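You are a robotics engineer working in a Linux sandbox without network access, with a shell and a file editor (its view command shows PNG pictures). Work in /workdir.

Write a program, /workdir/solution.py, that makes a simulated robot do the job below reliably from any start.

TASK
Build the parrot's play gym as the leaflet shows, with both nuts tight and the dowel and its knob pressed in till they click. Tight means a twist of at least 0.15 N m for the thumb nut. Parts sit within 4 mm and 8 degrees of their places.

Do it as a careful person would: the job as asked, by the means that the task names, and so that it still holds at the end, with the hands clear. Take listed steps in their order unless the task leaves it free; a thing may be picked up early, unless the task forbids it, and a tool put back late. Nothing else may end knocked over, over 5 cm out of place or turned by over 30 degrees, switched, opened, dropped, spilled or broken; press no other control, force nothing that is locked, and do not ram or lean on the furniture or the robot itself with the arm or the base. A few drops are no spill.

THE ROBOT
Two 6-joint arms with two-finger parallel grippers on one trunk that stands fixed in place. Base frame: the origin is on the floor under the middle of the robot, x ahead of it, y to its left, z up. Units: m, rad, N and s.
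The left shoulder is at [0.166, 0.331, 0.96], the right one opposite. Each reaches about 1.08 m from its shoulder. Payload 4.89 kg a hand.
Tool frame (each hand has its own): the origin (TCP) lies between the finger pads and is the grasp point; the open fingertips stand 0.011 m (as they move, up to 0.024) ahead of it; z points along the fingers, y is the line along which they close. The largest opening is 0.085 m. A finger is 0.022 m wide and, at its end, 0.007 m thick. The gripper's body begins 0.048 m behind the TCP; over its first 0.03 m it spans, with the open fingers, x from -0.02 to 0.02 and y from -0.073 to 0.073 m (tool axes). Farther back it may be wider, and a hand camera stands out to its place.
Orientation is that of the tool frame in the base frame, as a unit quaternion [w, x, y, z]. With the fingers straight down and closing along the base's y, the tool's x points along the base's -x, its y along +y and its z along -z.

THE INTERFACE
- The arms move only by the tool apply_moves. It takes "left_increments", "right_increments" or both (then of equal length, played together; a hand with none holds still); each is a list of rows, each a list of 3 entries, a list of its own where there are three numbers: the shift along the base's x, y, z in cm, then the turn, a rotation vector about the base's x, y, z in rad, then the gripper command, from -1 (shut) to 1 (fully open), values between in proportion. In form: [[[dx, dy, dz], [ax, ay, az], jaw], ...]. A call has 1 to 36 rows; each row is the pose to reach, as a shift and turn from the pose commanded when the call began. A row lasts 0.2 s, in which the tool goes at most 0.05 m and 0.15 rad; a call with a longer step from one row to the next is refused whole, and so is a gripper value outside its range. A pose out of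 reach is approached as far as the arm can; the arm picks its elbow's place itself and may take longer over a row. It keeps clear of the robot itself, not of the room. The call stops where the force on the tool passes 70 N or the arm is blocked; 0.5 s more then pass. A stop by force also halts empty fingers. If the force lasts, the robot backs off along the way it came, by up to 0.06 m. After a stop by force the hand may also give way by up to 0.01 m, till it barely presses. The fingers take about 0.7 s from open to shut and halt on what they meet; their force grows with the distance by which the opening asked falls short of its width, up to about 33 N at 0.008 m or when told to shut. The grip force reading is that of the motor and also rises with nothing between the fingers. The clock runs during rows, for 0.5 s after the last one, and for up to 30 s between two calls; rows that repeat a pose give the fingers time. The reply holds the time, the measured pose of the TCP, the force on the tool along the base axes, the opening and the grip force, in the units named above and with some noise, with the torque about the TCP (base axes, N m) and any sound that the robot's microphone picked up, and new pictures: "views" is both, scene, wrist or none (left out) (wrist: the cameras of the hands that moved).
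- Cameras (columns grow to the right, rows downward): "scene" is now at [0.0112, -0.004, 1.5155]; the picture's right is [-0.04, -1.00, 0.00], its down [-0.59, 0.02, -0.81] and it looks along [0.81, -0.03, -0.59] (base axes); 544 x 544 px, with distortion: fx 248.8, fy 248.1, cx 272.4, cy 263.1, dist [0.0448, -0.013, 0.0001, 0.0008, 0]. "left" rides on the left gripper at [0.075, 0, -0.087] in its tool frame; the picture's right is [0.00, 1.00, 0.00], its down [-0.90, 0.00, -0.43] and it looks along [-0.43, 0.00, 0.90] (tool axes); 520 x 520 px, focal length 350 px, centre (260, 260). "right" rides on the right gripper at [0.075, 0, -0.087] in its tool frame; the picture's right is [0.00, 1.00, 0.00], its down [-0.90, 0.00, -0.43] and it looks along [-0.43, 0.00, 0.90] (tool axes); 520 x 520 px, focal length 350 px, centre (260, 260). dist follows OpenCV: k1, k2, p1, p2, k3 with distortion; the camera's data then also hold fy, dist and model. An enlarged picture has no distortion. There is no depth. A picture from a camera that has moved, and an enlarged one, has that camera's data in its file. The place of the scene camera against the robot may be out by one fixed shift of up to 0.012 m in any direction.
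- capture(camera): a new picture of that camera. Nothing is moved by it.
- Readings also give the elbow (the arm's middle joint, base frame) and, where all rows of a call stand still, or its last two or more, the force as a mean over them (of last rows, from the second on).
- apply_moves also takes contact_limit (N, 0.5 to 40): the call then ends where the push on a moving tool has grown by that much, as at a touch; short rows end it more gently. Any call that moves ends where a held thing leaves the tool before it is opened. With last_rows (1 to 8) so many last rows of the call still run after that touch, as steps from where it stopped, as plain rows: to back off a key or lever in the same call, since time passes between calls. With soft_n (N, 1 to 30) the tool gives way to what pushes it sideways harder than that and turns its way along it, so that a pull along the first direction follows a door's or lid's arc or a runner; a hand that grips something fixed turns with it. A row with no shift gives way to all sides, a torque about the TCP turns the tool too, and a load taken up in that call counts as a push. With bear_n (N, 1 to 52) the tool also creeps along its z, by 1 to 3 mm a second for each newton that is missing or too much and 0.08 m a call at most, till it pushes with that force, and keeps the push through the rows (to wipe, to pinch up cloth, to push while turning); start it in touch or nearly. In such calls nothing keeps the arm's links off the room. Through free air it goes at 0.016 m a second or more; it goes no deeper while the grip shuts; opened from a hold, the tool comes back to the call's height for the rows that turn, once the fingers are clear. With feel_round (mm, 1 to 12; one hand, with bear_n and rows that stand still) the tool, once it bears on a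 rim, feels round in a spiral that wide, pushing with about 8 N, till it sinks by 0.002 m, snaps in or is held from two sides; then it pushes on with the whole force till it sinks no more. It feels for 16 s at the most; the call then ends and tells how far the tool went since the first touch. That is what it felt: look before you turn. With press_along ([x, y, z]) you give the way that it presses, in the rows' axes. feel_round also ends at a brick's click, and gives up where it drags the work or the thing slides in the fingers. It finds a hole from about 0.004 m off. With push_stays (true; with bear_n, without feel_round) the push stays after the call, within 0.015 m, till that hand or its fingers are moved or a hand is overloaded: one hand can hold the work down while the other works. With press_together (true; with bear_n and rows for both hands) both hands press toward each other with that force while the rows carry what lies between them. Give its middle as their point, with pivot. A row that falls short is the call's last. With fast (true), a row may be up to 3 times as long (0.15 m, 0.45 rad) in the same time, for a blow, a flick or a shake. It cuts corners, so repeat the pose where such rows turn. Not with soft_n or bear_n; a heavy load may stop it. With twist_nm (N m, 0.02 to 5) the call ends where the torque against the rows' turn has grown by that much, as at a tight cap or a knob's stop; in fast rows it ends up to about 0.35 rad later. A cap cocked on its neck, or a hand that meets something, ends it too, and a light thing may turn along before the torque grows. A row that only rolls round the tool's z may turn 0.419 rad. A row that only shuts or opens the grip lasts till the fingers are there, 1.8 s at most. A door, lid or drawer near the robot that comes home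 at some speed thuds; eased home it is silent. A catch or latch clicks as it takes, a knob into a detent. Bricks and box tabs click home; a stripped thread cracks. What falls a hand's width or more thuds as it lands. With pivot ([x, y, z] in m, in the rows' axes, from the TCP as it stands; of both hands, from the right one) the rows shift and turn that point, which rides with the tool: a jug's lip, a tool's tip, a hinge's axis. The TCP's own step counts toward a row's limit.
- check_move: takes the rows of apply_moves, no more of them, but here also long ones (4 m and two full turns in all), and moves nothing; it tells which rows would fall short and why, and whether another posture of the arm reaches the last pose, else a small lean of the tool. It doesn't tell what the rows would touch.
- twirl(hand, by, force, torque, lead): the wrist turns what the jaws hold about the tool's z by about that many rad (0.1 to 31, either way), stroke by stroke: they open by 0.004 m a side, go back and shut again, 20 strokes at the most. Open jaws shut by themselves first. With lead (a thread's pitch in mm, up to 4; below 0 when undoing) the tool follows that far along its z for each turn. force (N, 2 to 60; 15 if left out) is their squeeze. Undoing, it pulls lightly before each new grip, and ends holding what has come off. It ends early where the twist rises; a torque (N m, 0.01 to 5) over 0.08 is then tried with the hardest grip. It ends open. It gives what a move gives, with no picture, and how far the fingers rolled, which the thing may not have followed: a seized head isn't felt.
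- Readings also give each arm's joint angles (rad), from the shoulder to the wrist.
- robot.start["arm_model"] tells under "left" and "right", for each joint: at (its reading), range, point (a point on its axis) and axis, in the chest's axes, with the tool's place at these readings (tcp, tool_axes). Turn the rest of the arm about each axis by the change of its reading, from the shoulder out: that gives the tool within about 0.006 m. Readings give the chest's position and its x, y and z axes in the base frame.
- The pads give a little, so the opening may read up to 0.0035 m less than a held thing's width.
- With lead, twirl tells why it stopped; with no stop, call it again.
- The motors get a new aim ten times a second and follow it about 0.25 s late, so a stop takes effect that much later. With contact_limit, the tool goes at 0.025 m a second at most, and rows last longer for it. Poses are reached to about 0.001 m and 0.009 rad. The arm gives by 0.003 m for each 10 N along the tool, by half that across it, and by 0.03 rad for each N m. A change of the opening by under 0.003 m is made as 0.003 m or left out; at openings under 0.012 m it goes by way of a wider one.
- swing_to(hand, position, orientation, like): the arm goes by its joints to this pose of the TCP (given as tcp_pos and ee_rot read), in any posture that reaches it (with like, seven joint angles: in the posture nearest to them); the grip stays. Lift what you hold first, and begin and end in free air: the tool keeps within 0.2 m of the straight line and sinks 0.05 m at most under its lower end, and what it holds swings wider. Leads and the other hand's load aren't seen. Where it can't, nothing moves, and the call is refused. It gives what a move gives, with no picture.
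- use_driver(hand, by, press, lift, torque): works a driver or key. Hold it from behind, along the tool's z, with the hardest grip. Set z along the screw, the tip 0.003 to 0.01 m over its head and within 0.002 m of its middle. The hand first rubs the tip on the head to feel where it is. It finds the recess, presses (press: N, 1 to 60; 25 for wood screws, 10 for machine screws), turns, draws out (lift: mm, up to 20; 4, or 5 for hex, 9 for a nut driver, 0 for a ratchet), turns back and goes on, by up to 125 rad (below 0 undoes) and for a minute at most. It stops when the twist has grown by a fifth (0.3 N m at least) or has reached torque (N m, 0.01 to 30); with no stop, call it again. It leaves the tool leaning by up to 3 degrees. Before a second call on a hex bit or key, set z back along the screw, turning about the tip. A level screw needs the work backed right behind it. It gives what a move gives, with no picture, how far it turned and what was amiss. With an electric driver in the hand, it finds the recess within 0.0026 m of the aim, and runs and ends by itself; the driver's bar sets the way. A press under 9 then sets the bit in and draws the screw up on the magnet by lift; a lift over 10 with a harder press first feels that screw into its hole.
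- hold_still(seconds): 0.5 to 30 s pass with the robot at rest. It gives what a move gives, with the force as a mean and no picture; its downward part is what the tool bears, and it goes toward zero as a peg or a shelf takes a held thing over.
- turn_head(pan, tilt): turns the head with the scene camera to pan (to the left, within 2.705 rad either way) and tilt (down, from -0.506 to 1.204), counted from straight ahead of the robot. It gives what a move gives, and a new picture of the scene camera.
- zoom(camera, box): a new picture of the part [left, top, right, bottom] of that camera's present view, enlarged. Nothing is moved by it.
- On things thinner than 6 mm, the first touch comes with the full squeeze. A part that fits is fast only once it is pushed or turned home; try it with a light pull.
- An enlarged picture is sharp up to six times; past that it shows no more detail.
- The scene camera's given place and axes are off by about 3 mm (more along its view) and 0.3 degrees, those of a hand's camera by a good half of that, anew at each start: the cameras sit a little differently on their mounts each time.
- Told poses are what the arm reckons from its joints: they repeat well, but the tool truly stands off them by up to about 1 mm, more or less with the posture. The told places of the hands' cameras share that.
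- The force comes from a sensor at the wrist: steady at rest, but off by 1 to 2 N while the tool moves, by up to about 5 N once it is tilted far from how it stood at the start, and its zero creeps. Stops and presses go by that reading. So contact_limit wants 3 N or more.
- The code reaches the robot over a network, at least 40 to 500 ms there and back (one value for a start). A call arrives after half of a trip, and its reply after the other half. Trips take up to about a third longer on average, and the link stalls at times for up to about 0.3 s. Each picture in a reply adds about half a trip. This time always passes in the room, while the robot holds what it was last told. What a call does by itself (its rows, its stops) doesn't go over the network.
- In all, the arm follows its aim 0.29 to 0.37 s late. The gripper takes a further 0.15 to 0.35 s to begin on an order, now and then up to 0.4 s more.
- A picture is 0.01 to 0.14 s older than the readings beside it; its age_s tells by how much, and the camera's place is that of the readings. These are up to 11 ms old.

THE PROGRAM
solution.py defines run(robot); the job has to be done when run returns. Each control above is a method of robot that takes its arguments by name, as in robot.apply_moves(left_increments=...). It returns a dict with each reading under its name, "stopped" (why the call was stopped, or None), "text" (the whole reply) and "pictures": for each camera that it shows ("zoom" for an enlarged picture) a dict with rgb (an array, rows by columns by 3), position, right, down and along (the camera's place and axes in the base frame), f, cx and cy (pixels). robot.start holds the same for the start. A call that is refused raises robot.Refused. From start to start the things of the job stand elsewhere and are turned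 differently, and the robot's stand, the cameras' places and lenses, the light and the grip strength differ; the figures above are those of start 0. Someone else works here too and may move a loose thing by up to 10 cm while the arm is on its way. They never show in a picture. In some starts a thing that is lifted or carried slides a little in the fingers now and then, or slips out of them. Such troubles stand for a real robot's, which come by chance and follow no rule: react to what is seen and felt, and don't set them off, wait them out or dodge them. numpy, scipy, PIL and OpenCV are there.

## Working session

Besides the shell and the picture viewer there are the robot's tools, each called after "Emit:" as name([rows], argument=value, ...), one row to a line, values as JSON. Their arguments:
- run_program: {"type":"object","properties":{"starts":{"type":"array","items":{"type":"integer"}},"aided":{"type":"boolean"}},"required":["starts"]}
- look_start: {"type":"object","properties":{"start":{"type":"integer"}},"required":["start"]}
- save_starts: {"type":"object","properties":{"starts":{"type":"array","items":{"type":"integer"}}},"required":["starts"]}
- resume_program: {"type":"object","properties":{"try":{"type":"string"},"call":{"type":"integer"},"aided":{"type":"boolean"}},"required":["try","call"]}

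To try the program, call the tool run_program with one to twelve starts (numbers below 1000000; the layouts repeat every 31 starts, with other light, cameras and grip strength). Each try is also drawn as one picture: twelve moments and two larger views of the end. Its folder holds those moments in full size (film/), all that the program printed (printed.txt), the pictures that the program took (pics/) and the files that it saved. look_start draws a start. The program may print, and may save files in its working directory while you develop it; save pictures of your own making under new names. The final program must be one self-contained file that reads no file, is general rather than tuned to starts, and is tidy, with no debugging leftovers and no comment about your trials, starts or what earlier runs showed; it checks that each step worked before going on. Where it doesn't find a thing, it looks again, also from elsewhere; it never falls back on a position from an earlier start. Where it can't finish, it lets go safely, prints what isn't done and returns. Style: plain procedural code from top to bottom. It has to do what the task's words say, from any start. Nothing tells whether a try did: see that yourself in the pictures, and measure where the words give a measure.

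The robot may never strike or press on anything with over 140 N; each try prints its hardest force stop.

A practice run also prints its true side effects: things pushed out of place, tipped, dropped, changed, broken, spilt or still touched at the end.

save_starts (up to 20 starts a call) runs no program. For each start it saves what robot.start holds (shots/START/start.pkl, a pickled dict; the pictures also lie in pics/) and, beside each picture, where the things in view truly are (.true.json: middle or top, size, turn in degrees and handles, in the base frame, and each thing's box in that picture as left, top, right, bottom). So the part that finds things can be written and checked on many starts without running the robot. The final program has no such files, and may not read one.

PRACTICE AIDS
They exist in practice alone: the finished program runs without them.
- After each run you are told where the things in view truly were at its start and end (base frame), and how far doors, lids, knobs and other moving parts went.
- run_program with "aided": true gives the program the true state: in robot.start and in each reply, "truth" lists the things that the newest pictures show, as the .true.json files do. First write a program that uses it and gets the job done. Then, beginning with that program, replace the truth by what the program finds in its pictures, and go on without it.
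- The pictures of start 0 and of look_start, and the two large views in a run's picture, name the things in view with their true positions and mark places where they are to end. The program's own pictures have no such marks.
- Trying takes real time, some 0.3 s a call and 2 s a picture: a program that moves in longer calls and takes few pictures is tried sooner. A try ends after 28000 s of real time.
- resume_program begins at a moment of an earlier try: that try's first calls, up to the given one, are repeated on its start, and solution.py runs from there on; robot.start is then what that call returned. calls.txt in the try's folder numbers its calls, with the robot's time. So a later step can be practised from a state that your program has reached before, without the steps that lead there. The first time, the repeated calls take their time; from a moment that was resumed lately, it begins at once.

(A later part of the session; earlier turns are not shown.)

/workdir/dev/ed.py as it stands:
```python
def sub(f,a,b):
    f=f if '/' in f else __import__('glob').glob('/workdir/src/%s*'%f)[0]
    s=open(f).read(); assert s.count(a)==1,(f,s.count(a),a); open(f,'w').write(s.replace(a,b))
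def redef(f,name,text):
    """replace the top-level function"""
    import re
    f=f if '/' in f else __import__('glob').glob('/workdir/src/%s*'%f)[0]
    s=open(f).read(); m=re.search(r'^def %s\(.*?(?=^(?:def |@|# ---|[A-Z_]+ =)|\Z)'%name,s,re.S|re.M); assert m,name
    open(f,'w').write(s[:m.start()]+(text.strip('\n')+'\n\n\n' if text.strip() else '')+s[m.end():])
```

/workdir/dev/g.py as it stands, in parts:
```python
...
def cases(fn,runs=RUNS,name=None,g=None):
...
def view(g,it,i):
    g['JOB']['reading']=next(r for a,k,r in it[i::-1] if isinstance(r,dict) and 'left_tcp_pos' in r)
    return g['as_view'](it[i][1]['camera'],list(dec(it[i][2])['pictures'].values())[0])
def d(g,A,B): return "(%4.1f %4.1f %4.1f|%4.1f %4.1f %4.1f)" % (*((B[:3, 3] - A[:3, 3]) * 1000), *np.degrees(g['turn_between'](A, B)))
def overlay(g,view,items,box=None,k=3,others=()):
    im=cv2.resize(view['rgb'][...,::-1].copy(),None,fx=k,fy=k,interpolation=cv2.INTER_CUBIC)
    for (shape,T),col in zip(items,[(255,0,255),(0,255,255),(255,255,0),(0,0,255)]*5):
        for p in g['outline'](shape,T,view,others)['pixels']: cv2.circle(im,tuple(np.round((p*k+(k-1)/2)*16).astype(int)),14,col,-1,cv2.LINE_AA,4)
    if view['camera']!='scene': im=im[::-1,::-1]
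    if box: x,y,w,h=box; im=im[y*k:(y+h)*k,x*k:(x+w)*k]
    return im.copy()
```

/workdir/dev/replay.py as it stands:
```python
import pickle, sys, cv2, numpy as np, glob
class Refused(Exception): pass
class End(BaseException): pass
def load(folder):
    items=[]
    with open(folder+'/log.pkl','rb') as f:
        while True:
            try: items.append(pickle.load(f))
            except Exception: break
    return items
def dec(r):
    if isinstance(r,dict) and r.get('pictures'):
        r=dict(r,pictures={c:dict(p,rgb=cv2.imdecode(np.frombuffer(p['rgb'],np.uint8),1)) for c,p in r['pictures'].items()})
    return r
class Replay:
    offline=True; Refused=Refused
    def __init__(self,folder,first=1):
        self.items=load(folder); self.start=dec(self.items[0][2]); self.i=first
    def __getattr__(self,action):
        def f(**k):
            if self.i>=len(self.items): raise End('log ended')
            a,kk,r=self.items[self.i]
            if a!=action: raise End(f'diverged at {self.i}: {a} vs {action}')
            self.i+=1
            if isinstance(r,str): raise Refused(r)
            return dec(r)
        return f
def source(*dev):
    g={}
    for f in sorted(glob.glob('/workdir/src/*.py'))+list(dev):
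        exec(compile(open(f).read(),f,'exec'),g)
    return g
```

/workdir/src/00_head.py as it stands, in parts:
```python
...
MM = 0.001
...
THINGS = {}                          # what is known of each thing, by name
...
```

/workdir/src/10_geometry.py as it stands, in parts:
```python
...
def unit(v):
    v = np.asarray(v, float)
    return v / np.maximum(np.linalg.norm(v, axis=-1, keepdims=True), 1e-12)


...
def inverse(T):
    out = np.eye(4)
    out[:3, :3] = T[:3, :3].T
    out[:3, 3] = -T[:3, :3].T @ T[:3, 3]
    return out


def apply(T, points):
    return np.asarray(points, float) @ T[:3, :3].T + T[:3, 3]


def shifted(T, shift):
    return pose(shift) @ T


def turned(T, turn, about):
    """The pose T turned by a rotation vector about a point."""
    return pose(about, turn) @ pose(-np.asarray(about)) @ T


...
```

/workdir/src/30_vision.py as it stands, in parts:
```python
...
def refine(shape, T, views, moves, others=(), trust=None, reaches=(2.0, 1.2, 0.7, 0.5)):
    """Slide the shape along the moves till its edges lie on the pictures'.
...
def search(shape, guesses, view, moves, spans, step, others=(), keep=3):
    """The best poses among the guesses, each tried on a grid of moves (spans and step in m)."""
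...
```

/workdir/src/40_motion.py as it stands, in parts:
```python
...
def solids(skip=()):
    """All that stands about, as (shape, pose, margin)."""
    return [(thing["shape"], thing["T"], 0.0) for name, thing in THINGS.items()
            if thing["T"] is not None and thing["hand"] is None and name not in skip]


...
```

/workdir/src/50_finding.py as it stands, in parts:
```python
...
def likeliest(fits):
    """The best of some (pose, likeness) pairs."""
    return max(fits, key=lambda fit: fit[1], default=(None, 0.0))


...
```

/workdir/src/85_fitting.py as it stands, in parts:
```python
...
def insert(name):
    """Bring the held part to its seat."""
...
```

```bash
cd /workdir; for r in 017_start5 017_start7 018_start2 018_start6 020_start4; do echo == $r; awk '/plan dowel/{f=1} f' runs/$r/trace.txt | grep -e dowel -e bear -e heard -e "threaded" -e "lower" -e knob | cut -c1-150 | head -24; done
```

```text
== 017_start5
[319 890s] plan dowel left c2.4 t30 a-12 undr s0.657 -> t30 a0 undr s0.665  grip [-10.   0.  39.] (2s)
[321 900s]  sight dowel True d(-0.3 0.2 0.0 | 0.0 0.0 0.0) true?
[330 922s]  lower short 7.5 dF [ 0.5 -0.9 -3. ] stopped
[331 925s]  bear 16 {} d(-0.3 -0.3 -4.8 | -0.0 -0.6 0.1) F[-5.2  2.7 15.9] T[ 0.23 -0.04  0.14] o10.0 short 2.8
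[332 927s]  bear 6 {} d(0.3 0.0 0.0 | 0.0 0.3 -0.1) F[-2.9  1.2  4.6] T[ 0.11 -0.11  0.11] o10.0 short 2.8
[342 952s]   text: heard: snap
[342 952s]  bear 25 {} d(0.4 0.4 -4.3 | 0.4 -1.1 -0.1) F[-2.2 -1.6 25. ] T[ 0.01 -0.26 -0.02] o0.0 
[343 954s]  bear 6 {} d(-0.2 0.0 0.3 | -0.4 0.9 0.1) F[-1.8 -0.1  5.2] T[-0.03 -0.16 -0.03] o0.0 
[355 976s]  mate dowel d(-0.1 -0.2 0.0 | 0.6 0.2 0.0) lean 0.65
[359 984s]  bear 8 {} d(-0.1 0.1 -0.1 | 0.3 -0.2 -0.0) F[-1.5 -0.5  6.5] T[ 0.26 -0.18 -0.14] o32.0 short 111.5
[363 991s]  bear 8 {} d(0.3 0.0 0.0 | 0.2 -0.2 -0.0) F[-3.2 -0.7  8.4] T[ 0.25 -0.15 -0.17] o32.0 short 111.7
[367 999s]  bear 8 {} d(0.2 0.0 -0.2 | 0.2 -0.2 0.0) F[-3.2 -0.2  6.6] T[ 0.2  -0.13 -0.15] o32.0 short 110.0
[371 1007s]  bear 8 {} d(0.1 0.2 -21.9 | 0.2 0.2 0.0) F[-1.5 -0.3 -1. ] T[ 0.16 -0.16 -0.12] o32.0 short 88.2
[371 1007s]  threaded True calls 14 F[-1.5 -0.3 -1. ] T[ 0.16 -0.16 -0.12] o32.0 short 88.2 of 112.5
[372 1014s]  lower short -0.2 dF [0.3 0.1 0.3] stopped
[383 1040s]  mate dowel d(0.0 -0.0 -0.0 | 0.3 -0.6 -0.0) lean 0.65
[386 1048s]  threaded True calls 1 F[-0.7  0.  -0.3] T[-0.03 -0.12 -0.02] o37.6 short 84.0 of 94.5
[387 1055s]  lower short -0.2 dF [0.5 0.4 0.6] stopped
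[398 1078s]  mate dowel d(-0.0 -0.0 0.0 | 0.4 -0.7 0.0) lean 0.79
[402 1086s]  bear 8 {} d(0.4 0.0 -24.8 | -0.0 0.6 0.0) F[-0.8  0.2 -1. ] T[ 0.04 -0.15 -0.04] o34.8 short 51.1
[402 1086s]  threaded True calls 2 F[-0.8  0.2 -1. ] T[ 0.04 -0.15 -0.04] o34.8 short 51.1 of 78.5
[403 1092s]  lower short -0.3 dF [-0.3  0.   1.1] stopped
[417 1127s]  threaded True calls 1 F[-0.7 -0.6 -0.8] T[ 0.12 -0.13 -0.02] o38.0 short 48.7 of 60.5
[418 1132s]  lower short -0.5 dF [0.3 0.  1.4] stopped
== 017_start7
[371 881s] plan dowel left c2.4 t30 a-9 undr s0.591 -> t30 a-3 undr s0.652  grip [-10.   0.  39.] (2s)
[373 891s]  sight dowel True d(-0.8 0.0 0.0 | 0.0 0.0 0.0) true?
[382 909s]  lower short 8.9 dF [ 0.1 -0.3  0.9] stopped
[383 911s]   text: heard: snap
[383 911s]  bear 16 {} d(0.1 -0.4 -9.8 | 0.5 0.1 -0.6) F[-3.2  1.8 10.5] T[ 0.06 -0.25  0.04] o10.0 short -0.9
[396 937s]  mate dowel d(-0.3 -0.2 0.0 | 0.7 -0.9 0.0) lean 1.10
[400 945s]  bear 8 {} d(0.3 0.1 -25.4 | 0.1 -0.1 -0.0) F[ 0.7  0.2 -1.2] T[0.02 0.06 0.04] o32.1 short 83.7
[400 945s]  threaded True calls 2 F[ 0.7  0.2 -1.2] T[0.02 0.06 0.04] o32.1 short 83.7 of 112.5
[401 951s]  lower short 1.8 dF [-1.   0.5 -0.1] stopped
[402 953s]  bear 10 {} d(0.2 0.2 -2.6 | 0.4 0.1 0.1) F[-2.9  2.   8.7] T[0.21 0.09 0.05] o32.1 short -0.7
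[414 977s]  mate dowel d(-0.0 0.0 0.0 | 0.5 -0.7 0.0) lean 0.83
[417 984s]  threaded True calls 1 F[-0.6 -0.4 -0.5] T[ 0.04 -0.1   0.07] o37.5 short 83.1 of 94.5
[418 991s]  lower short -0.2 dF [-0.7  0.3  1.3] stopped
[429 1011s]  mate dowel d(-0.0 0.1 -0.0 | 0.4 -0.5 -0.0) lean 0.69
[433 1019s]  bear 8 {} d(0.5 0.4 -21.2 | -0.1 0.5 0.0) F[-1.3 -0.1 -0.7] T[ 0.01 -0.2   0.02] o34.3 short 55.0
[433 1019s]  threaded True calls 2 F[-1.3 -0.1 -0.7] T[ 0.01 -0.2   0.02] o34.3 short 55.0 of 78.5
[434 1024s]  lower short -0.5 dF [0.4 0.2 0.9] stopped
[448 1053s]  threaded True calls 1 F[-1.  -0.4 -0.6] T[ 0.02 -0.14  0.02] o38.1 short 49.3 of 60.5
[449 1058s]  lower short -0.4 dF [0.1 0.2 0.7] stopped
[463 1084s]  threaded True calls 1 F[-0.2  0.4 -0.6] T[-0.08 -0.03 -0.01] o32.1 short 33.6 of 44.5
[464 1089s]  lower short -0.3 dF [-0.6 -0.3  1.7] stopped
[468 1093s] == checkpoint green knob
[468 1093s] plan green knob right c1.4 t10 a-11 undr s0.482 -> t10 a27 undr s0.771  grip [ 3.  2. 29.] (0s)
[470 1097s]  sight green knob True d(-0.4 0.4 0.0 | 0.0 0.0 0.0) true?
== 018_start2
[375 1103s] plan dowel left c2.4 t30 a-8 undr s0.668 -> t30 a-8 undr s0.698  grip [-10.  -0.  39.] (1s)
[377 1113s]  sight dowel True d(0.2 0.4 0.0 | 0.0 0.0 0.0) true?
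[386 1136s]  lower short 10.8 dF [-0.7  0.4  0. ] stopped
[387 1138s]  bear 10 {} d(-0.4 -0.1 -6.7 | -0.0 -0.3 0.0) F[-1.   1.2  8.8] T[ 0.04  0.05 -0.05] o10.0 short 4.2
[390 1144s]   text: heard: snap
[390 1144s]  bear 16 {} d(-0.3 -0.1 -5.2 | -0.1 -0.3 0.1) F[-2.7  2.3 11.7] T[ 0.03  0.15 -0.05] o10.0 short -1.0
[405 1177s]  mate dowel d(-0.0 0.0 0.0 | 4.0 -0.3 -0.0) lean 4.00
[409 1187s]  bear 8 {} d(0.1 -0.1 -0.1 | 0.3 -0.2 0.0) F[-0.7  1.9  7.1] T[-0.04  0.08  0.06] o32.0 short 111.4
[414 1197s]  bear 8 {} d(0.0 0.0 -0.1 | 0.3 -0.0 0.1) F[-1.1  2.3  8.7] T[-0.06  0.05  0.01] o32.0 short 111.3
[418 1206s]  bear 8 {} d(0.6 -0.6 0.2 | 0.5 -0.4 -0.0) F[-1.5  2.   8.1] T[ 0.06  0.   -0.03] o32.0 short 111.6
[422 1214s]  bear 8 {} d(0.2 -0.4 0.0 | 0.3 -0.2 0.0) F[-0.6  1.6  8.8] T[0.09 0.02 0.04] o32.0 short 111.4
[426 1223s]  bear 8 {} d(0.1 -0.2 -0.1 | 0.4 -0.3 0.0) F[-1.2  2.   7.6] T[ 0.1  -0.03 -0.01] o32.0 short 111.4
[431 1233s]  bear 8 {} d(0.6 -0.3 -0.3 | 0.2 -0.2 -0.1) F[-1.8  1.1  9.1] T[ 0.1  -0.05 -0.02] o32.0 short 111.2
[435 1242s]  bear 8 {} d(0.4 0.0 0.0 | 0.3 -0.2 0.0) F[-0.8  2.1  7.4] T[-0.05  0.03  0.01] o32.0 short 111.4
[438 1246s]  threaded False calls 31 F[-0.1  1.5 -2.8] T[ 0.01 -0.09 -0.02] o32.0 short 117.6 of 112.5
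[441 1249s]  mate dowel d(0.0 -0.0 -0.0 | -1.0 0.1 0.0) lean 3.00
[445 1259s]  bear 8 {} d(0.5 -0.1 -0.1 | 0.4 -0.4 -0.0) F[-1.5  0.9  8.2] T[ 0.13 -0.06 -0.03] o32.0 short 111.4
[449 1268s]  bear 8 {} d(0.2 -0.2 -0.1 | 0.2 -0.3 0.0) F[-1.7  1.2  7.7] T[ 0.11 -0.03 -0.03] o32.0 short 111.6
[454 1278s]  bear 8 {} d(0.5 0.0 -0.1 | 0.3 -0.2 0.1) F[-1.   1.4  7.9] T[ 0.17 -0.01 -0.01] o32.0 short 111.2
[458 1286s]  bear 8 {} d(-0.2 0.0 -0.1 | 0.4 -0.3 0.1) F[0.7 1.7 7.9] T[ 0.09 -0.05  0.  ] o32.0 short 111.3
[463 1296s]  bear 8 {} d(0.6 0.2 0.0 | 0.2 -0.3 0.0) F[-1.3  1.1  8.2] T[ 0.14 -0.08 -0.02] o32.0 short 111.2
[467 1305s]  bear 8 {} d(0.3 -0.1 0.0 | 0.2 -0.3 0.0) F[-0.6  1.7  8.1] T[0.07 0.03 0.03] o32.0 short 111.3
[471 1313s]  bear 8 {} d(0.2 -0.3 0.0 | 0.4 -0.3 -0.1) F[-1.2  1.6  8.8] T[ 0.04  0.04 -0.02] o32.0 short 111.3
[473 1316s]  threaded False calls 30 F[ 0.   1.9 -2.6] T[-0.07 -0.05 -0.04] o32.0 short 116.5 of 112.5
== 018_start6
[366 1011s] plan dowel left c2.4 t30 a5 undr s0.615 -> t30 a-1 undr s0.650  grip [-10.  -0.  39.] (2s)
[368 1021s]  sight dowel True d(-0.5 0.1 0.0 | 0.0 0.0 0.0) true?
[377 1043s]  lower short 7.5 dF [ 2.2 -1.4 -1.9] stopped
[378 1045s]  bear 16 {} d(-0.4 -0.1 -4.9 | 0.1 -0.6 0.1) F[-0.6  2.2 15.2] T[-0.08 -0.18 -0.04] o10.0 short 2.7
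[379 1048s]  bear 6 {} d(0.3 0.0 0.0 | 0.1 0.4 0.0) F[ 1.3 -1.1  5.5] T[-0.18 -0.32 -0.04] o10.0 short 2.7
[387 1072s]   text: heard: snap
[387 1072s]  bear 25 {} d(1.2 0.5 -4.3 | 0.5 -1.2 0.1) F[-1.2  0.3 24.8] T[-0.05 -0.22 -0.02] o0.0 
[388 1075s]  bear 6 {} d(-0.9 -0.5 0.5 | -0.3 0.7 -0.0) F[0.8 0.6 6.1] T[-0.13 -0.11 -0.07] o0.0 
[399 1097s]  mate dowel d(-0.1 0.0 0.0 | -0.0 -0.0 -0.0) lean 0.03
[403 1106s]  bear 8 {} d(0.0 0.4 -22.8 | 0.0 0.0 0.0) F[-0.2  0.4 -1.4] T[ 0.   -0.07  0.02] o32.0 short 88.5
[403 1106s]  threaded True calls 2 F[-0.2  0.4 -1.4] T[ 0.   -0.07  0.02] o32.0 short 88.5 of 112.5
[404 1113s]  lower short -0.5 dF [-0.3  0.4  1.3] stopped
[415 1139s]  mate dowel d(-0.0 -0.0 0.0 | 0.5 -0.0 0.0) lean 0.51
[418 1147s]  threaded True calls 1 F[ 0.4  1.  -1. ] T[-0.14 -0.04 -0.07] o35.2 short 82.8 of 94.5
[419 1154s]  lower short -0.5 dF [0.  0.2 0.7] stopped
[431 1186s]  mate dowel d(-0.0 -0.1 0.0 | -0.0 0.0 -0.0) lean 0.03
[435 1195s]  bear 8 {} d(0.2 0.2 -22.4 | -0.0 -0.1 0.0) F[-0.2 -0.1  0.2] T[0.03 0.01 0.04] o34.8 short 52.9
[435 1195s]  threaded True calls 2 F[-0.2 -0.1  0.2] T[0.03 0.01 0.04] o34.8 short 52.9 of 78.5
[436 1200s]  lower short -0.4 dF [-0.5  0.   1. ] stopped
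[451 1246s]  threaded True calls 1 F[0.2 0.4 0. ] T[-0.06  0.02  0.  ] o35.2 short 49.7 of 60.5
[452 1252s]  lower short -0.3 dF [-0.1 -0.1  1.3] stopped
[466 1280s]  threaded True calls 1 F[ 0.5  0.4 -0.2] T[-0.07  0.07  0.01] o32.0 short 33.1 of 44.5
[467 1285s]  lower short -1.1 dF [-0.1  0.1  1.2] stopped
[470 1288s] == checkpoint green knob
== 020_start4
[431 1079s] plan dowel left c2.4 t30 a-10 undr s0.587 -> t30 a8 undr s0.649  grip [-10.   0.  39.] (2s)
[433 1088s]  sight dowel True d(0.7 -0.3 0.0 | 0.0 0.0 0.0) true?
[444 1111s]  lower short 18.6 dF [ 0.4 -0.3  1. ] stopped
[445 1113s]  bear 10 {} d(-0.2 -0.1 0.0 | 0.1 -0.2 0.1) F[-1.2 -0.3 11. ] T[0.27 0.22 0.14] o10.0 short 18.6
[446 1119s]   STOP stopped in row 7 (left hand): it sank and bears again, or is held from two sides; the commanded pose is now the measured one
[446 1119s]  bear 12 {'feel_round': 4} d(-3.8 -1.1 -10.1 | -0.5 0.2 -0.0) F[ 0.1 -0.7  1.7] T[0.09 0.15 0.08] o10.0 short 8.5
[447 1121s]  bear 16 {} d(-0.3 -0.2 -0.7 | -0.0 -0.4 0.1) F[-1.7  0.6 15.8] T[0.22 0.21 0.1 ] o10.0 short 7.8
[448 1123s]  bear 6 {} d(0.1 0.0 0.0 | 0.0 0.1 -0.1) F[ 0.1 -0.6  5.6] T[0.17 0.08 0.09] o10.0 short 7.8
[457 1149s]  bear 25 {} d(1.3 0.4 -0.9 | 0.4 -1.2 0.0) F[-0.1  1.  23.9] T[-0.17 -0.17 -0.03] o0.0 
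[458 1151s]  bear 40 {} d(-1.1 0.2 -3.2 | 0.1 -0.6 0.0) F[-4.1 -2.9 39.8] T[-0.12 -0.22 -0.02] o0.0 
[459 1153s]   text: heard: snap
[459 1153s]  bear 52 {} d(0.3 0.8 -0.8 | 0.3 -0.7 -0.1) F[-5.  -1.3 51.4] T[ 0.06 -0.29  0.03] o0.0 
[460 1156s]  bear 6 {} d(-0.1 -1.0 1.0 | -0.8 2.3 0.1) F[-0.4 -0.3  6.3] T[-0.11  0.1   0.08] o0.0 
[464 1160s]  inspect dowel True 0.76 (rival 0.77) d(0.3 -0.4 0.3 | 0.2 0.1 0.1) true?
[468 1165s]  stock dowel:0.48/1.7
[480 1193s]  bear 8 {} d(0.1 0.0 -0.1 | 0.2 -0.2 0.0) F[0.1 0.3 7.9] T[-0.25  0.04  0.04] o32.0 short 112.0
[484 1201s]  bear 8 {} d(0.1 0.1 -0.1 | 0.2 -0.2 0.0) F[0.4 1.7 7.7] T[-0.41  0.07  0.1 ] o32.0 short 111.9
[488 1208s]  bear 8 {} d(0.1 -0.1 0.0 | 0.2 -0.2 0.0) F[-0.4  1.1  8.6] T[-0.33 -0.04  0.03] o32.0 short 111.8
[492 1215s]  bear 8 {} d(0.4 0.0 0.0 | 0.3 0.2 0.0) F[-0.1  1.5  7.9] T[-0.42  0.    0.03] o32.0 short 112.2
[497 1224s]  bear 8 {} d(0.2 0.0 0.0 | 0.2 -0.2 0.0) F[-0.3  1.2  7.3] T[-0.36 -0.01  0.06] o32.0 short 112.2
[501 1231s]  bear 8 {} d(0.4 0.2 0.0 | 0.3 -0.2 0.0) F[-0.9  1.1  8.5] T[-0.31 -0.02  0.04] o32.0 short 111.9
[505 1239s]  bear 8 {} d(0.1 0.1 -0.1 | 0.3 -0.1 0.1) F[-1.   1.1  8.1] T[-0.27 -0.01  0.02] o32.0 short 111.9
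[508 1243s]  threaded False calls 30 F[1.  0.4 1.6] T[-0.26  0.13  0.08] o32.0 short 117.7 of 112.5
[517 1258s]  mate dowel d(0.5 0.1 0.0 | -0.0 0.0 0.0) lean 0.03
```

```bash
cd /workdir; sed -n '/plan dowel/,/threaded/p' runs/018_start2/trace.txt | cut -c1-170 | head -24; cat > dev/t1.py <<'EOF'
from g import *
g=source()
ims=[]
for run,n0,n1 in (('018_start2',391,410),('020_start4',460,482)):
  for run,g,r,v in cases('fit_mate',[run],'dowel',g):
    t=g['THINGS']['dowel']; N=g['THINGS']['base']['T']@t['seat']
    p=g['project'](v,g['apply'](N,[0,0,0.06]))[0]
    x,y=(519-p).astype(int)
    im=overlay(g,v,[(t['shape'],N)],(max(0,x-70),max(0,min(y-130,240)),140,280),3)
    ims.append(im); print(run,r['n'],g['tool']('right')[:3,2],g['tool']('left')[:3,2],v['camera']);break
  for run,g,r,v in cases('inspect',[run],'dowel',g):
    t=g['THINGS']['dowel']; N=g['THINGS']['base']['T']@t['seat']
    p=g['project'](v,g['apply'](N,[0,0,0.06]))[0]
    x,y=(519-p).astype(int)
    im=overlay(g,v,[(t['shape'],N)],(max(0,x-70),max(0,min(y-130,240)),140,280),3)
    ims.append(im); print(run,r['n'],v['camera'],v['T'][:3,2]);break
cv2.imwrite('dev/a.png',np.hstack(ims[:4]))
EOF
OMP_NUM_THREADS=1 python dev/t1.py
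```

```text
[375 1103s] plan dowel left c2.4 t30 a-8 undr s0.668 -> t30 a-8 undr s0.698  grip [-10.  -0.  39.] (1s)
[377 1113s]  sight dowel True d(0.2 0.4 0.0 | 0.0 0.0 0.0) true?
[381 1124s]  take True F[ 1.  -0.1 -1.9] T[ 0.01 -0.01 -0.05] o10.0
[383 1128s]  in hand 0.89 0.80 d(0.6 0.2 0.0 | 0.0 -0.0 0.0) true? 
[383 1128s]  base True d(0.8 -0.5 0.0 | 0.0 0.0 -0.0) ERR(1.6 -0.2 -0.2 t0)
[385 1131s]  in hand 0.84 0.84 0.86 d(0.4 -0.0 0.0 | 0.0 -0.0 0.0) true? 
[386 1136s]  lower short 10.8 dF [-0.7  0.4  0. ] stopped
[387 1138s]  bear 10 {} d(-0.4 -0.1 -6.7 | -0.0 -0.3 0.0) F[-1.   1.2  8.8] T[ 0.04  0.05 -0.05] o10.0 short 4.2
[390 1144s]   text: heard: snap
[390 1144s]  bear 16 {} d(-0.3 -0.1 -5.2 | -0.1 -0.3 0.1) F[-2.7  2.3 11.7] T[ 0.03  0.15 -0.05] o10.0 short -1.0
[396 1152s]  inspect True 0.84 (rival 0.80) d(-1.1 -0.1 -0.9 | 0.1 0.8 0.0) true?
[396 1152s] == checkpoint blue block
[396 1152s] plan blue block right c2.6 t30 a3 undr s0.552 -> t30 a82 undr s0.682  grip [ 0. -3. 29.] (0s)
[399 1163s]  sight blue block True d(0.6 -0.0 0.0 | 0.0 0.0 0.5) ERR(0.9 -0.2 -0.7 t0)
[403 1173s]  take True F[-1.  -0.1 -2.6] T[ 0.01 -0.29  0.  ] o32.0
[405 1177s]  in hand 0.94 0.93 d(-0.4 -0.3 -0.0 | -0.0 -0.0 -0.0) ERR(-0.6 0.9 -0.6 t0) 
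[405 1177s]  base True d(-2.0 1.2 0.0 | 0.0 0.0 0.0) ERR(-0.5 0.8 -0.2 t0)
[405 1177s]  mate dowel d(-0.0 0.0 0.0 | 4.0 -0.3 -0.0) lean 4.00
[407 1180s]  in hand 0.93 0.93 d(-0.0 0.0 -0.0 | -0.0 -0.0 0.0) ERR(-0.4 0.3 -0.3 t0) 
[409 1187s]  bear 8 {} d(0.1 -0.1 -0.1 | 0.3 -0.2 0.0) F[-0.7  1.9  7.1] T[-0.04  0.08  0.06] o32.0 short 111.4
[414 1197s]  bear 8 {} d(0.0 0.0 -0.1 | 0.3 -0.0 0.1) F[-1.1  2.3  8.7] T[-0.06  0.05  0.01] o32.0 short 111.3
[418 1206s]  bear 8 {} d(0.6 -0.6 0.2 | 0.5 -0.4 -0.0) F[-1.5  2.   8.1] T[ 0.06  0.   -0.03] o32.0 short 111.6
[422 1214s]  bear 8 {} d(0.2 -0.4 0.0 | 0.3 -0.2 0.0) F[-0.6  1.6  8.8] T[0.09 0.02 0.04] o32.0 short 111.4
[426 1223s]  bear 8 {} d(0.1 -0.2 -0.1 | 0.4 -0.3 0.0) F[-1.2  2.   7.6] T[ 0.1  -0.03 -0.01] o32.0 short 111.4
018_start2 405 [ 0.06  0.5  -0.87] [-0. -0. -1.] right
018_start2 396 left [ 0.82 -0.11 -0.56]
020_start4 476 [-0.07  0.5  -0.87] [-0. -0. -1.] right
020_start4 464 right [ 0.69  0.18 -0.7 ]
```

View /workdir/dev/a.png

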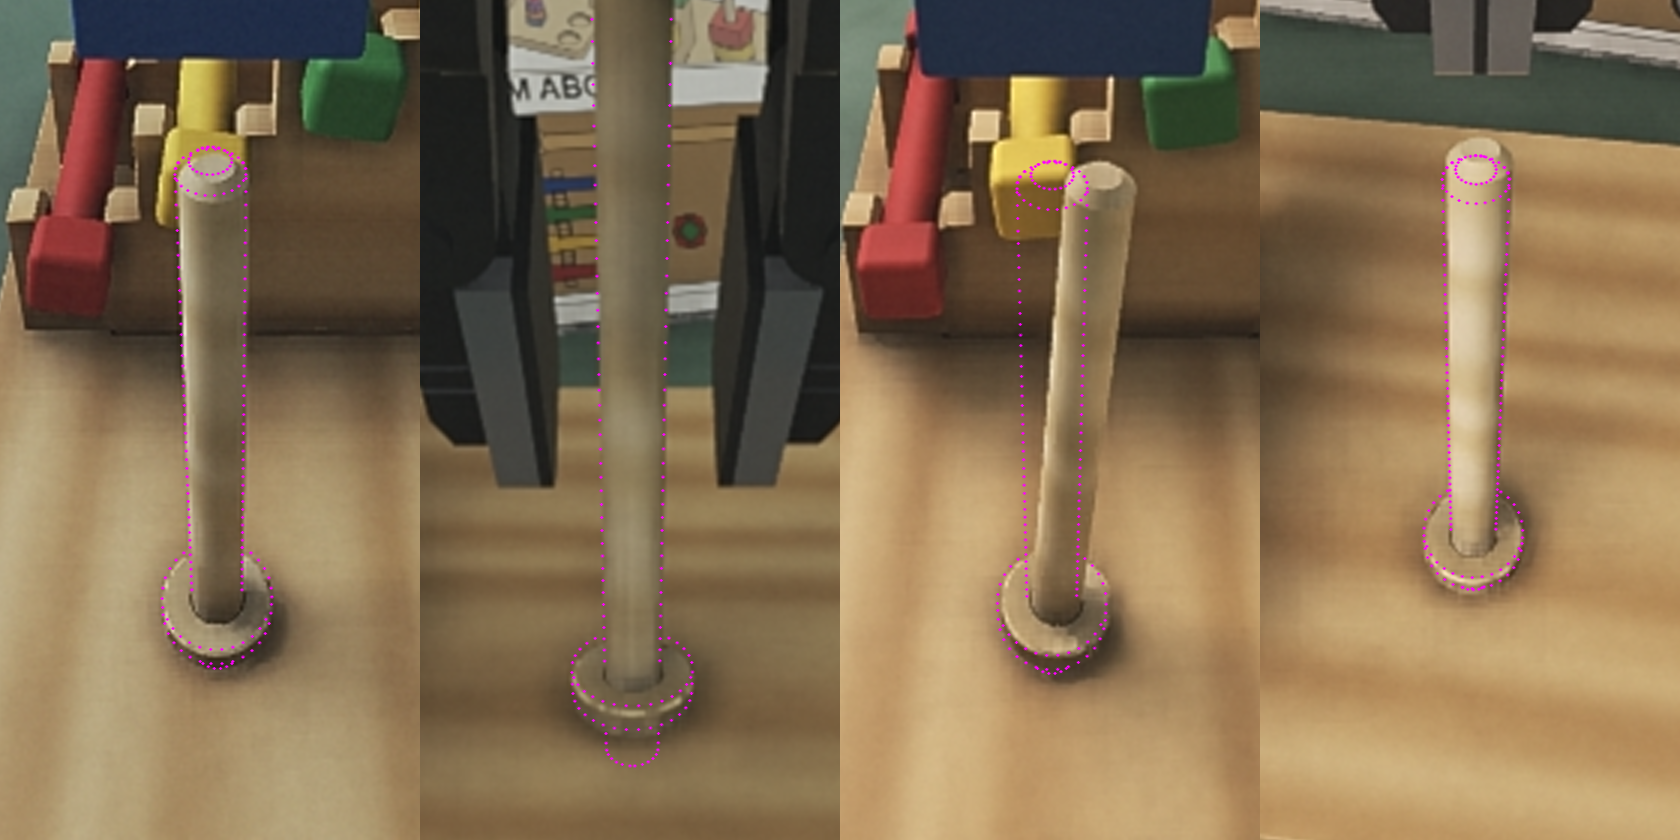

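```bash
cd /workdir; cat > dev/t_hand.py <<'EOF'
from g import *
import collections
stat=collections.defaultdict(list)
g=source(); L=g['likeliest']; last={}
def lk(fits): last['f']=fits; return L(fits)
g['likeliest']=lk
for run,g,r,v in cases('fit_in_hand',g=g):
    name=r['name']; t=g['THINGS'][name]; start=v['tool']@t['in_hand']
    g['fit_in_hand'](v,name); fits=last['f']; b=int(np.argmax([s for T,s in fits]))
    stat[t['kind']].append(fits[b][1])
    if b or fits[b][1]<0.7 or g['farthest'](t['shape'],start,t['T'])>0.0016:
        print(run[1:],r['n'],name,b,' '.join('%.2f'%s for T,s in fits),d(g,start,fits[0][0]),d(g,start,fits[b][0]) if b else '')
for k,v in stat.items(): print(k,len(v),np.percentile(v,[0,10,50]))
EOF
OMP_NUM_THREADS=1 python dev/t_hand.py
```

```text
20_start4 62 left post 1 0.71 0.79 0.70 ( 0.2  0.5 -0.0| 0.1  0.0 -0.0) ( 0.2  0.5 -4.3| 0.1 -0.0 -0.0)
20_start4 92 perch 1 0.79 0.79 0.74 ( 0.1  0.0  0.0| 0.0 -0.0 -0.1) ( 0.4  0.2 -1.5| 0.0 -0.0 -0.1)
20_start4 439 dowel 2 0.61 0.41 0.67 ( 1.2 -0.6  0.0|-0.0 -0.0 -0.0) (-3.8 -1.2  4.4|-0.2 -2.6 -0.0)
20_start4 555 blue block 2 0.31 0.48 0.78 ( 0.1  0.1  0.0|-0.0  0.0 -0.0) ( 1.9  1.1 -3.9| 3.2 -5.4 -0.1)
20_start4 608 blue block 2 0.63 0.72 0.78 ( 0.5 -2.2 -0.1|-0.0 -0.0  0.0) (-0.2  0.9 -1.9| 2.4  0.3 -0.1)
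20_start9 117 left nut 0 0.33 0.23 0.26 (-0.0  0.1  0.0| 0.0 -0.0  0.0) 
20_start9 119 left nut 0 0.33 0.22 0.31 ( 0.2  0.2  0.0|-0.0 -0.0  0.0) 
20_start9 506 dowel 0 0.54 0.40 0.30 ( 0.0  0.4 -0.0| 0.0 -0.0  0.0) 
20_start9 508 dowel 0 0.58 0.52 0.14 (-0.0  0.0 -0.0| 0.0 -0.0  0.0) 
20_start9 510 dowel 0 0.63 0.53 0.19 ( 0.0 -0.0 -0.0|-0.0 -0.0  0.0) 
20_start9 609 purple hexagon 1 0.86 0.86 (-0.0  0.4 -0.0|-0.0  0.0 -0.0) (-0.0  0.4 -0.1|-0.0  0.0 -0.0)
20_start15 111 right post 0 0.67 0.54 0.65 ( 0.1  0.2  0.0|-0.0 -0.0 -0.0) 
20_start15 113 right post 2 0.70 0.63 0.72 ( 0.6 -0.0  0.0|-0.0 -0.0 -0.0) (-0.4 -0.2  1.2|-0.1  4.8 -0.0)
20_start15 151 perch 0 0.86 0.79 ( 1.0 -0.3  0.2| 0.0  0.0 -0.2) 
18_start6 98 left nut 0 0.63 0.36 0.41 ( 0.4 -0.1  0.0| 0.0  0.0 -0.0) 
18_start6 112 left nut 1 0.56 0.73 0.69 ( 0.5  0.5  0.0|-0.0 -0.0  0.0) ( 0.0  0.5  0.5|-0.0 -0.0 -0.0)
18_start6 202 right nut 0 0.53 0.23 0.45 ( 0.2 -0.1  0.0| 0.0 -0.0  0.0) 
18_start6 204 right nut 0 0.63 0.54 0.52 ( 0.3 -0.1  0.0| 0.0  0.0  0.0) 
18_start6 415 orange wheel 0 0.93 0.55 (-2.3 -0.4 -0.1|-0.0  0.0  0.0) 
18_start6 465 red block 1 0.77 0.80 0.74 ( 0.0 -0.0 -0.0| 0.0  0.0 -0.0) ( 0.2 -0.0 -0.9| 0.0  0.0 -0.0)
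17_start5 327 dowel 0 0.60 0.24 0.56 ( 0.8 -0.2  0.0|-0.0 -0.0  0.0) 
post 34 [0.67 0.76 0.84]
perch 22 [0.79 0.83 0.92]
nut 32 [0.33 0.63 0.86]
side 28 [0.73 0.8  0.87]
rung 52 [0.8  0.83 0.9 ]
dowel 14 [0.54 0.59 0.81]
block 34 [0.78 0.81 0.93]
wheel 16 [0.86 0.89 0.91]
hexagon 8 [0.86 0.89 0.92]
cup 18 [0.71 0.76 0.85]
knob 6 [0.86 0.86 0.86]
```

```bash
cd /workdir; cat > dev/t1.py <<'EOF'
from g import *
g=source()
ims=[]
for run,n in (('020_start4',439),('020_start15',113),('020_start9',117),('017_start5',327)):
  for run,g,r,v in cases('fit_in_hand',[run],None,g):
    if r['n']!=n: continue
    t=g['THINGS'][r['name']]; N=v['tool']@t['in_hand']; g['fit_in_hand'](v,r['name'])
    ims.append(overlay(g,v,[(t['shape'],N),(t['shape'],t['T'])],(190,100,140,300),3)); break
cv2.imwrite('dev/a.png',np.hstack(ims[:4]))
EOF
OMP_NUM_THREADS=1 python dev/t1.py; sed -n '/^\[10[0-9] /,/^\[125 /p' runs/020_start15/trace.txt | cut -c1-170 | head -20
```

```text
[103 306s]  stock 
[103 306s] == checkpoint right post
[103 306s] plan right post left c2.4 t40 a-7 undr s0.521 -> t40 a0 undr s0.765  grip [-16.   0.  69.] (0s)
[105 310s]  sight right post True d(-0.2 -0.6 0.0 | 0.0 0.0 1.2) ERR(0.4 0.2 0.5 t0)
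[109 318s]  take True F[-1.2 -0.2  0.8] T[0.   0.02 0.01] o22.0
[111 324s]  in hand 0.67 0.54 0.65 d(0.1 0.2 0.0 | -0.0 -0.0 -0.0) ERR(-0.0 -0.7 -0.7 t0)
[111 324s]  base True d(-2.1 -0.5 0.0 | 0.0 0.0 0.1) ERR(-2.4 -0.4 1.0 t0)
[113 326s]  in hand 0.70 0.63 0.72 d(-0.4 -0.2 1.2 | -0.1 4.8 -0.0) ERR(6.4 -1.1 0.7 t0)
[115 329s]  in hand 0.90 0.81 d(-0.1 -0.0 0.0 | 0.0 -0.0 -0.0) ERR(6.5 -1.1 1.1 t5)
[115 329s]  base True d(-0.6 -0.2 -0.0 | 0.0 0.0 0.4) ERR(-3.5 -0.7 1.0 t0)
[116 332s]  lower short 10.9 dF [1.1 0.  0.8] stopped
[117 334s]  bear 10 {} d(-0.4 -0.1 -0.4 | -0.0 -0.4 -0.3) F[-1.4  0.3  8.8] T[ 0.07  0.13 -0.09] o22.0 short 10.6
[118 342s]   text: the left tool went since the first touch: [0.0028, 0.0025, -0.0073]
[118 342s]   STOP stopped in row 7 (left hand): it sank and bears again, or is held from two sides; the commanded pose is now the measured one
[118 342s]  bear 12 {'feel_round': 4} d(2.8 2.6 -7.2 | -1.9 0.7 0.4) F[-0.8 -0.1  1.6] T[0.05 0.   0.04] o22.0 short 3.2
[121 345s]  base True d(-0.4 0.8 0.0 | 0.0 0.0 -0.6) ERR(-3.0 0.0 1.0 t0)
[121 345s]  inspect right post True 0.91 (rival 0.93) d(0.1 -0.1 -0.2 | -0.0 0.1 0.1) ERR(-2.9 0.1 0.5 t0)
[125 351s]  stock base:0.82/2.8 right post:0.86/4.0 left post:0.86/3.2
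```

View /workdir/dev/a.png

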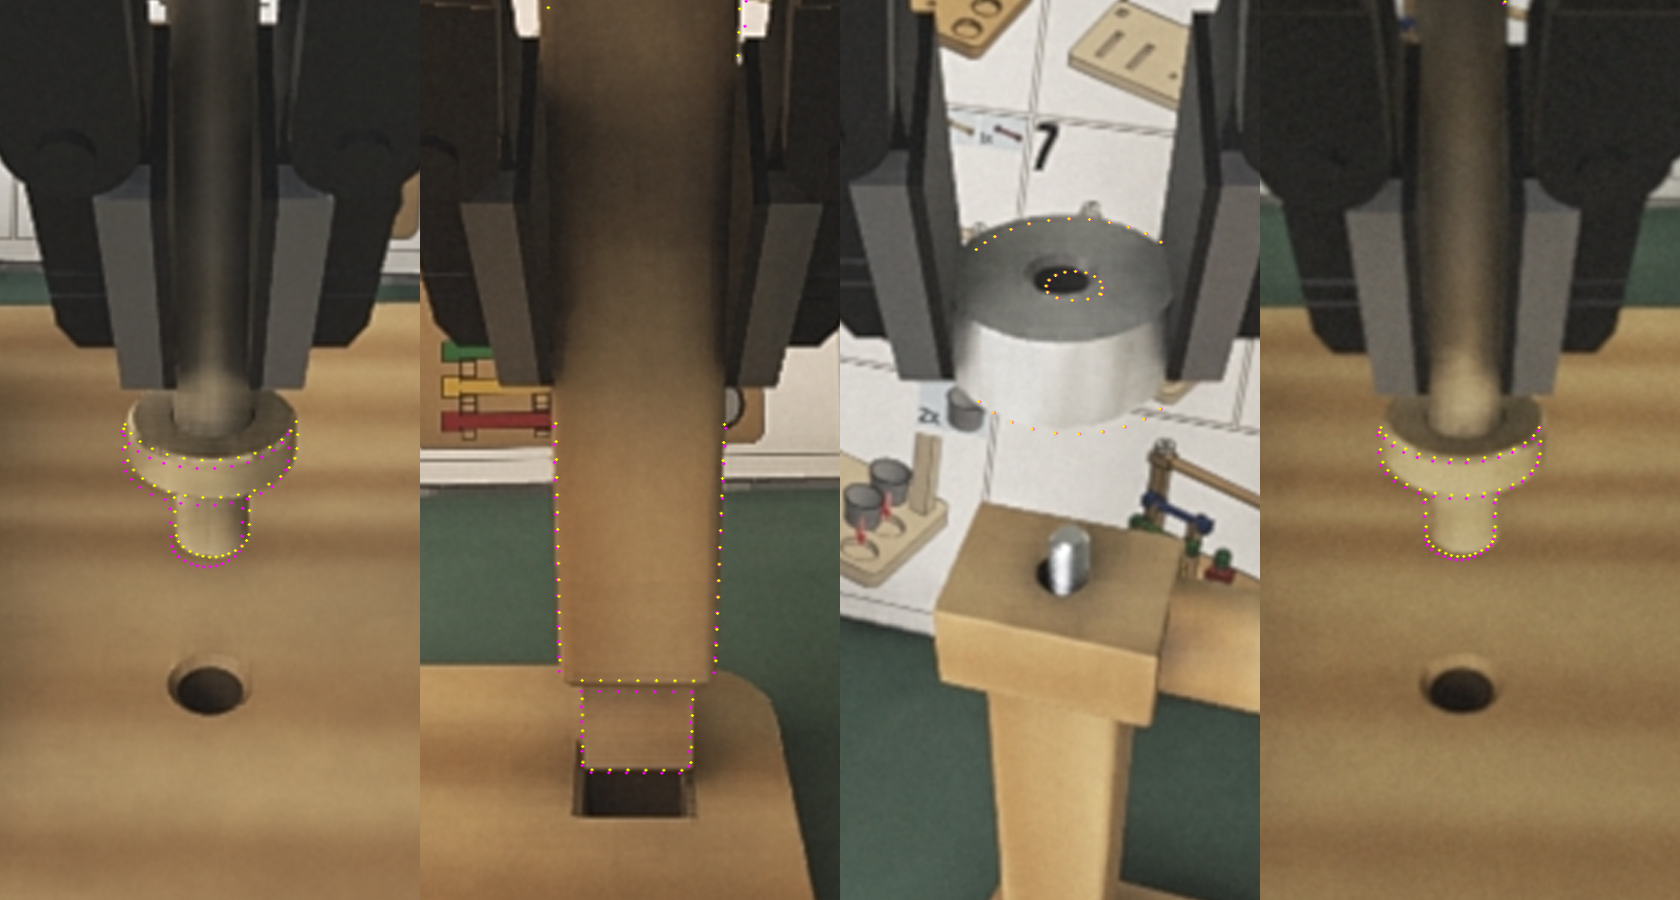

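```bash
cd /workdir; cp -r src dev/src_020; cat > dev/e1.py <<'EOF'
import sys; sys.path.insert(0,'dev')
from ed import *
redef('75','fit_in_hand','''
def fit_in_hand(view, name):
    """See how the part sits between the pads: as it was taken, slid down, or swung round as well."""
    thing, others = THINGS[name], solids()
    shape, start, closing = thing["shape"], view["tool"] @ thing["in_hand"], view["tool"][:3, 1]
    up = unit(Z - closing * closing[2])
    moves = np.kron(np.eye(2), [np.cross(closing, up), up, closing])[[0, 1, 5, 2, 3, 4]]

    def best_fit(guesses, trust, doubt):
        fits = [(start, 0.0)]
        for T, share, count in (refine(shape, guess, [view], moves, others, trust) for guess in guesses):
            shift = apply(T @ inverse(thing["in_hand"]), 0 * Z) - view["tool"][:3, 3]
            aside, rise = np.linalg.norm(shift - up * (shift @ up)), max(0.0, shift @ up)
            fits.append((T, share * count / (count + 5) - doubt - 20 * aside - 50 * rise))
        return likeliest(fits)

    near = [start] + search(shape, [start], view, moves[[0, 3]], (0.003, 0.0015), 0.5 * MM, others)
    lowered = [shifted(start, -up * drop) for drop in np.arange(0.002, 0.032, 0.0025)]
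    fits = [best_fit(near, (1.2 * MM, 0.2 * MM, 0.003, 0.7 * MM, 0.003, 0.003), 0.0),
            best_fit(lowered, (0.5 * MM, 2 * MM, 0.002, 0.7 * MM, 0.003, 0.003), 0.06)]
    if likeliest(fits)[1] < 0.6:
        swung = [turned(T, closing * angle, view["tool"][:3, 3])
                 for T in [start] + lowered[1::3] for angle in np.radians(np.arange(-45, 46, 3))]
        fits.append(best_fit(search(shape, swung, view, moves[:2], (0.006, 0.004), MM, others, 8),
                             (4 * MM, 4 * MM, 0.05, 0.7 * MM, 0.02, 0.02), 0.15))
    T = likeliest(fits)[0]
    thing.update(T=T, in_hand=inverse(view["tool"]) @ T)
''')
EOF
python dev/e1.py; OMP_NUM_THREADS=1 python dev/t_hand.py
```

```text
20_start4 62 left post 1 0.74 0.78 (-1.0  0.2 -0.0| 0.0  0.1 -0.0) ( 0.2  0.5 -4.3| 0.1 -0.0 -0.0)
20_start4 92 perch 0 0.83 0.79 (-0.3  3.0 -0.1| 0.2  0.0 -0.1) 
20_start4 439 dowel 0 0.80 0.40 ( 2.0 -0.6  0.0| 0.0  0.0 -0.0) 
20_start4 555 blue block 2 0.31 0.47 0.78 ( 1.2  0.7  0.0| 0.0 -0.0  0.0) ( 2.1  1.3 -4.0| 3.4 -5.6 -0.1)
20_start4 608 blue block 1 0.59 0.72 ( 0.5 -2.2 -0.1|-0.0 -0.0  0.0) (-0.1 -0.1 -1.7| 0.0 -0.0 -0.0)
20_start9 117 left nut 0 0.80 0.23 ( 0.6  1.8  0.0|-0.0  0.0  0.0) 
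20_start9 119 left nut 0 0.82 0.22 ( 0.6  1.7  0.0|-0.0  0.0 -0.0) 
20_start9 391 left ladder side 0 0.86 0.56 ( 0.3  1.6 -0.0|-0.0  0.0  0.0) 
20_start9 508 dowel 0 0.67 0.51 ( 0.3  0.8  0.0|-0.0 -0.0 -0.0) 
20_start9 510 dowel 0 0.63 0.53 ( 0.0 -0.0 -0.0|-0.0 -0.0  0.0) 
20_start15 111 right post 0 0.70 0.54 ( 2.3  0.3  0.0|-0.0  0.0  0.0) 
20_start15 151 perch 0 0.87 0.76 ( 1.1 -0.3  0.2| 0.0  0.0 -0.2) 
18_start4 52 left post 0 0.79 0.70 ( 2.0  0.2  0.0|-0.0 -0.0  0.0) 
18_start6 415 orange wheel 0 0.89 0.55 (-2.3 -0.4 -0.1|-0.0  0.0  0.0) 
18_start6 465 red block 1 0.79 0.79 (-0.0  0.1  0.0| 0.0  0.0  0.0) ( 0.2 -0.0 -0.9| 0.0  0.0 -0.0)
17_start7 379 dowel 0 0.85 0.37 ( 1.5 -0.5  0.0|-0.0 -0.0 -0.0) 
post 34 [0.7  0.78 0.85]
perch 22 [0.8  0.83 0.91]
nut 32 [0.73 0.8  0.85]
side 28 [0.74 0.81 0.88]
rung 52 [0.79 0.85 0.91]
dowel 14 [0.63 0.68 0.81]
block 34 [0.72 0.82 0.92]
wheel 16 [0.89 0.89 0.91]
hexagon 8 [0.87 0.89 0.92]
cup 18 [0.8  0.81 0.87]
knob 6 [0.85 0.85 0.86]
```

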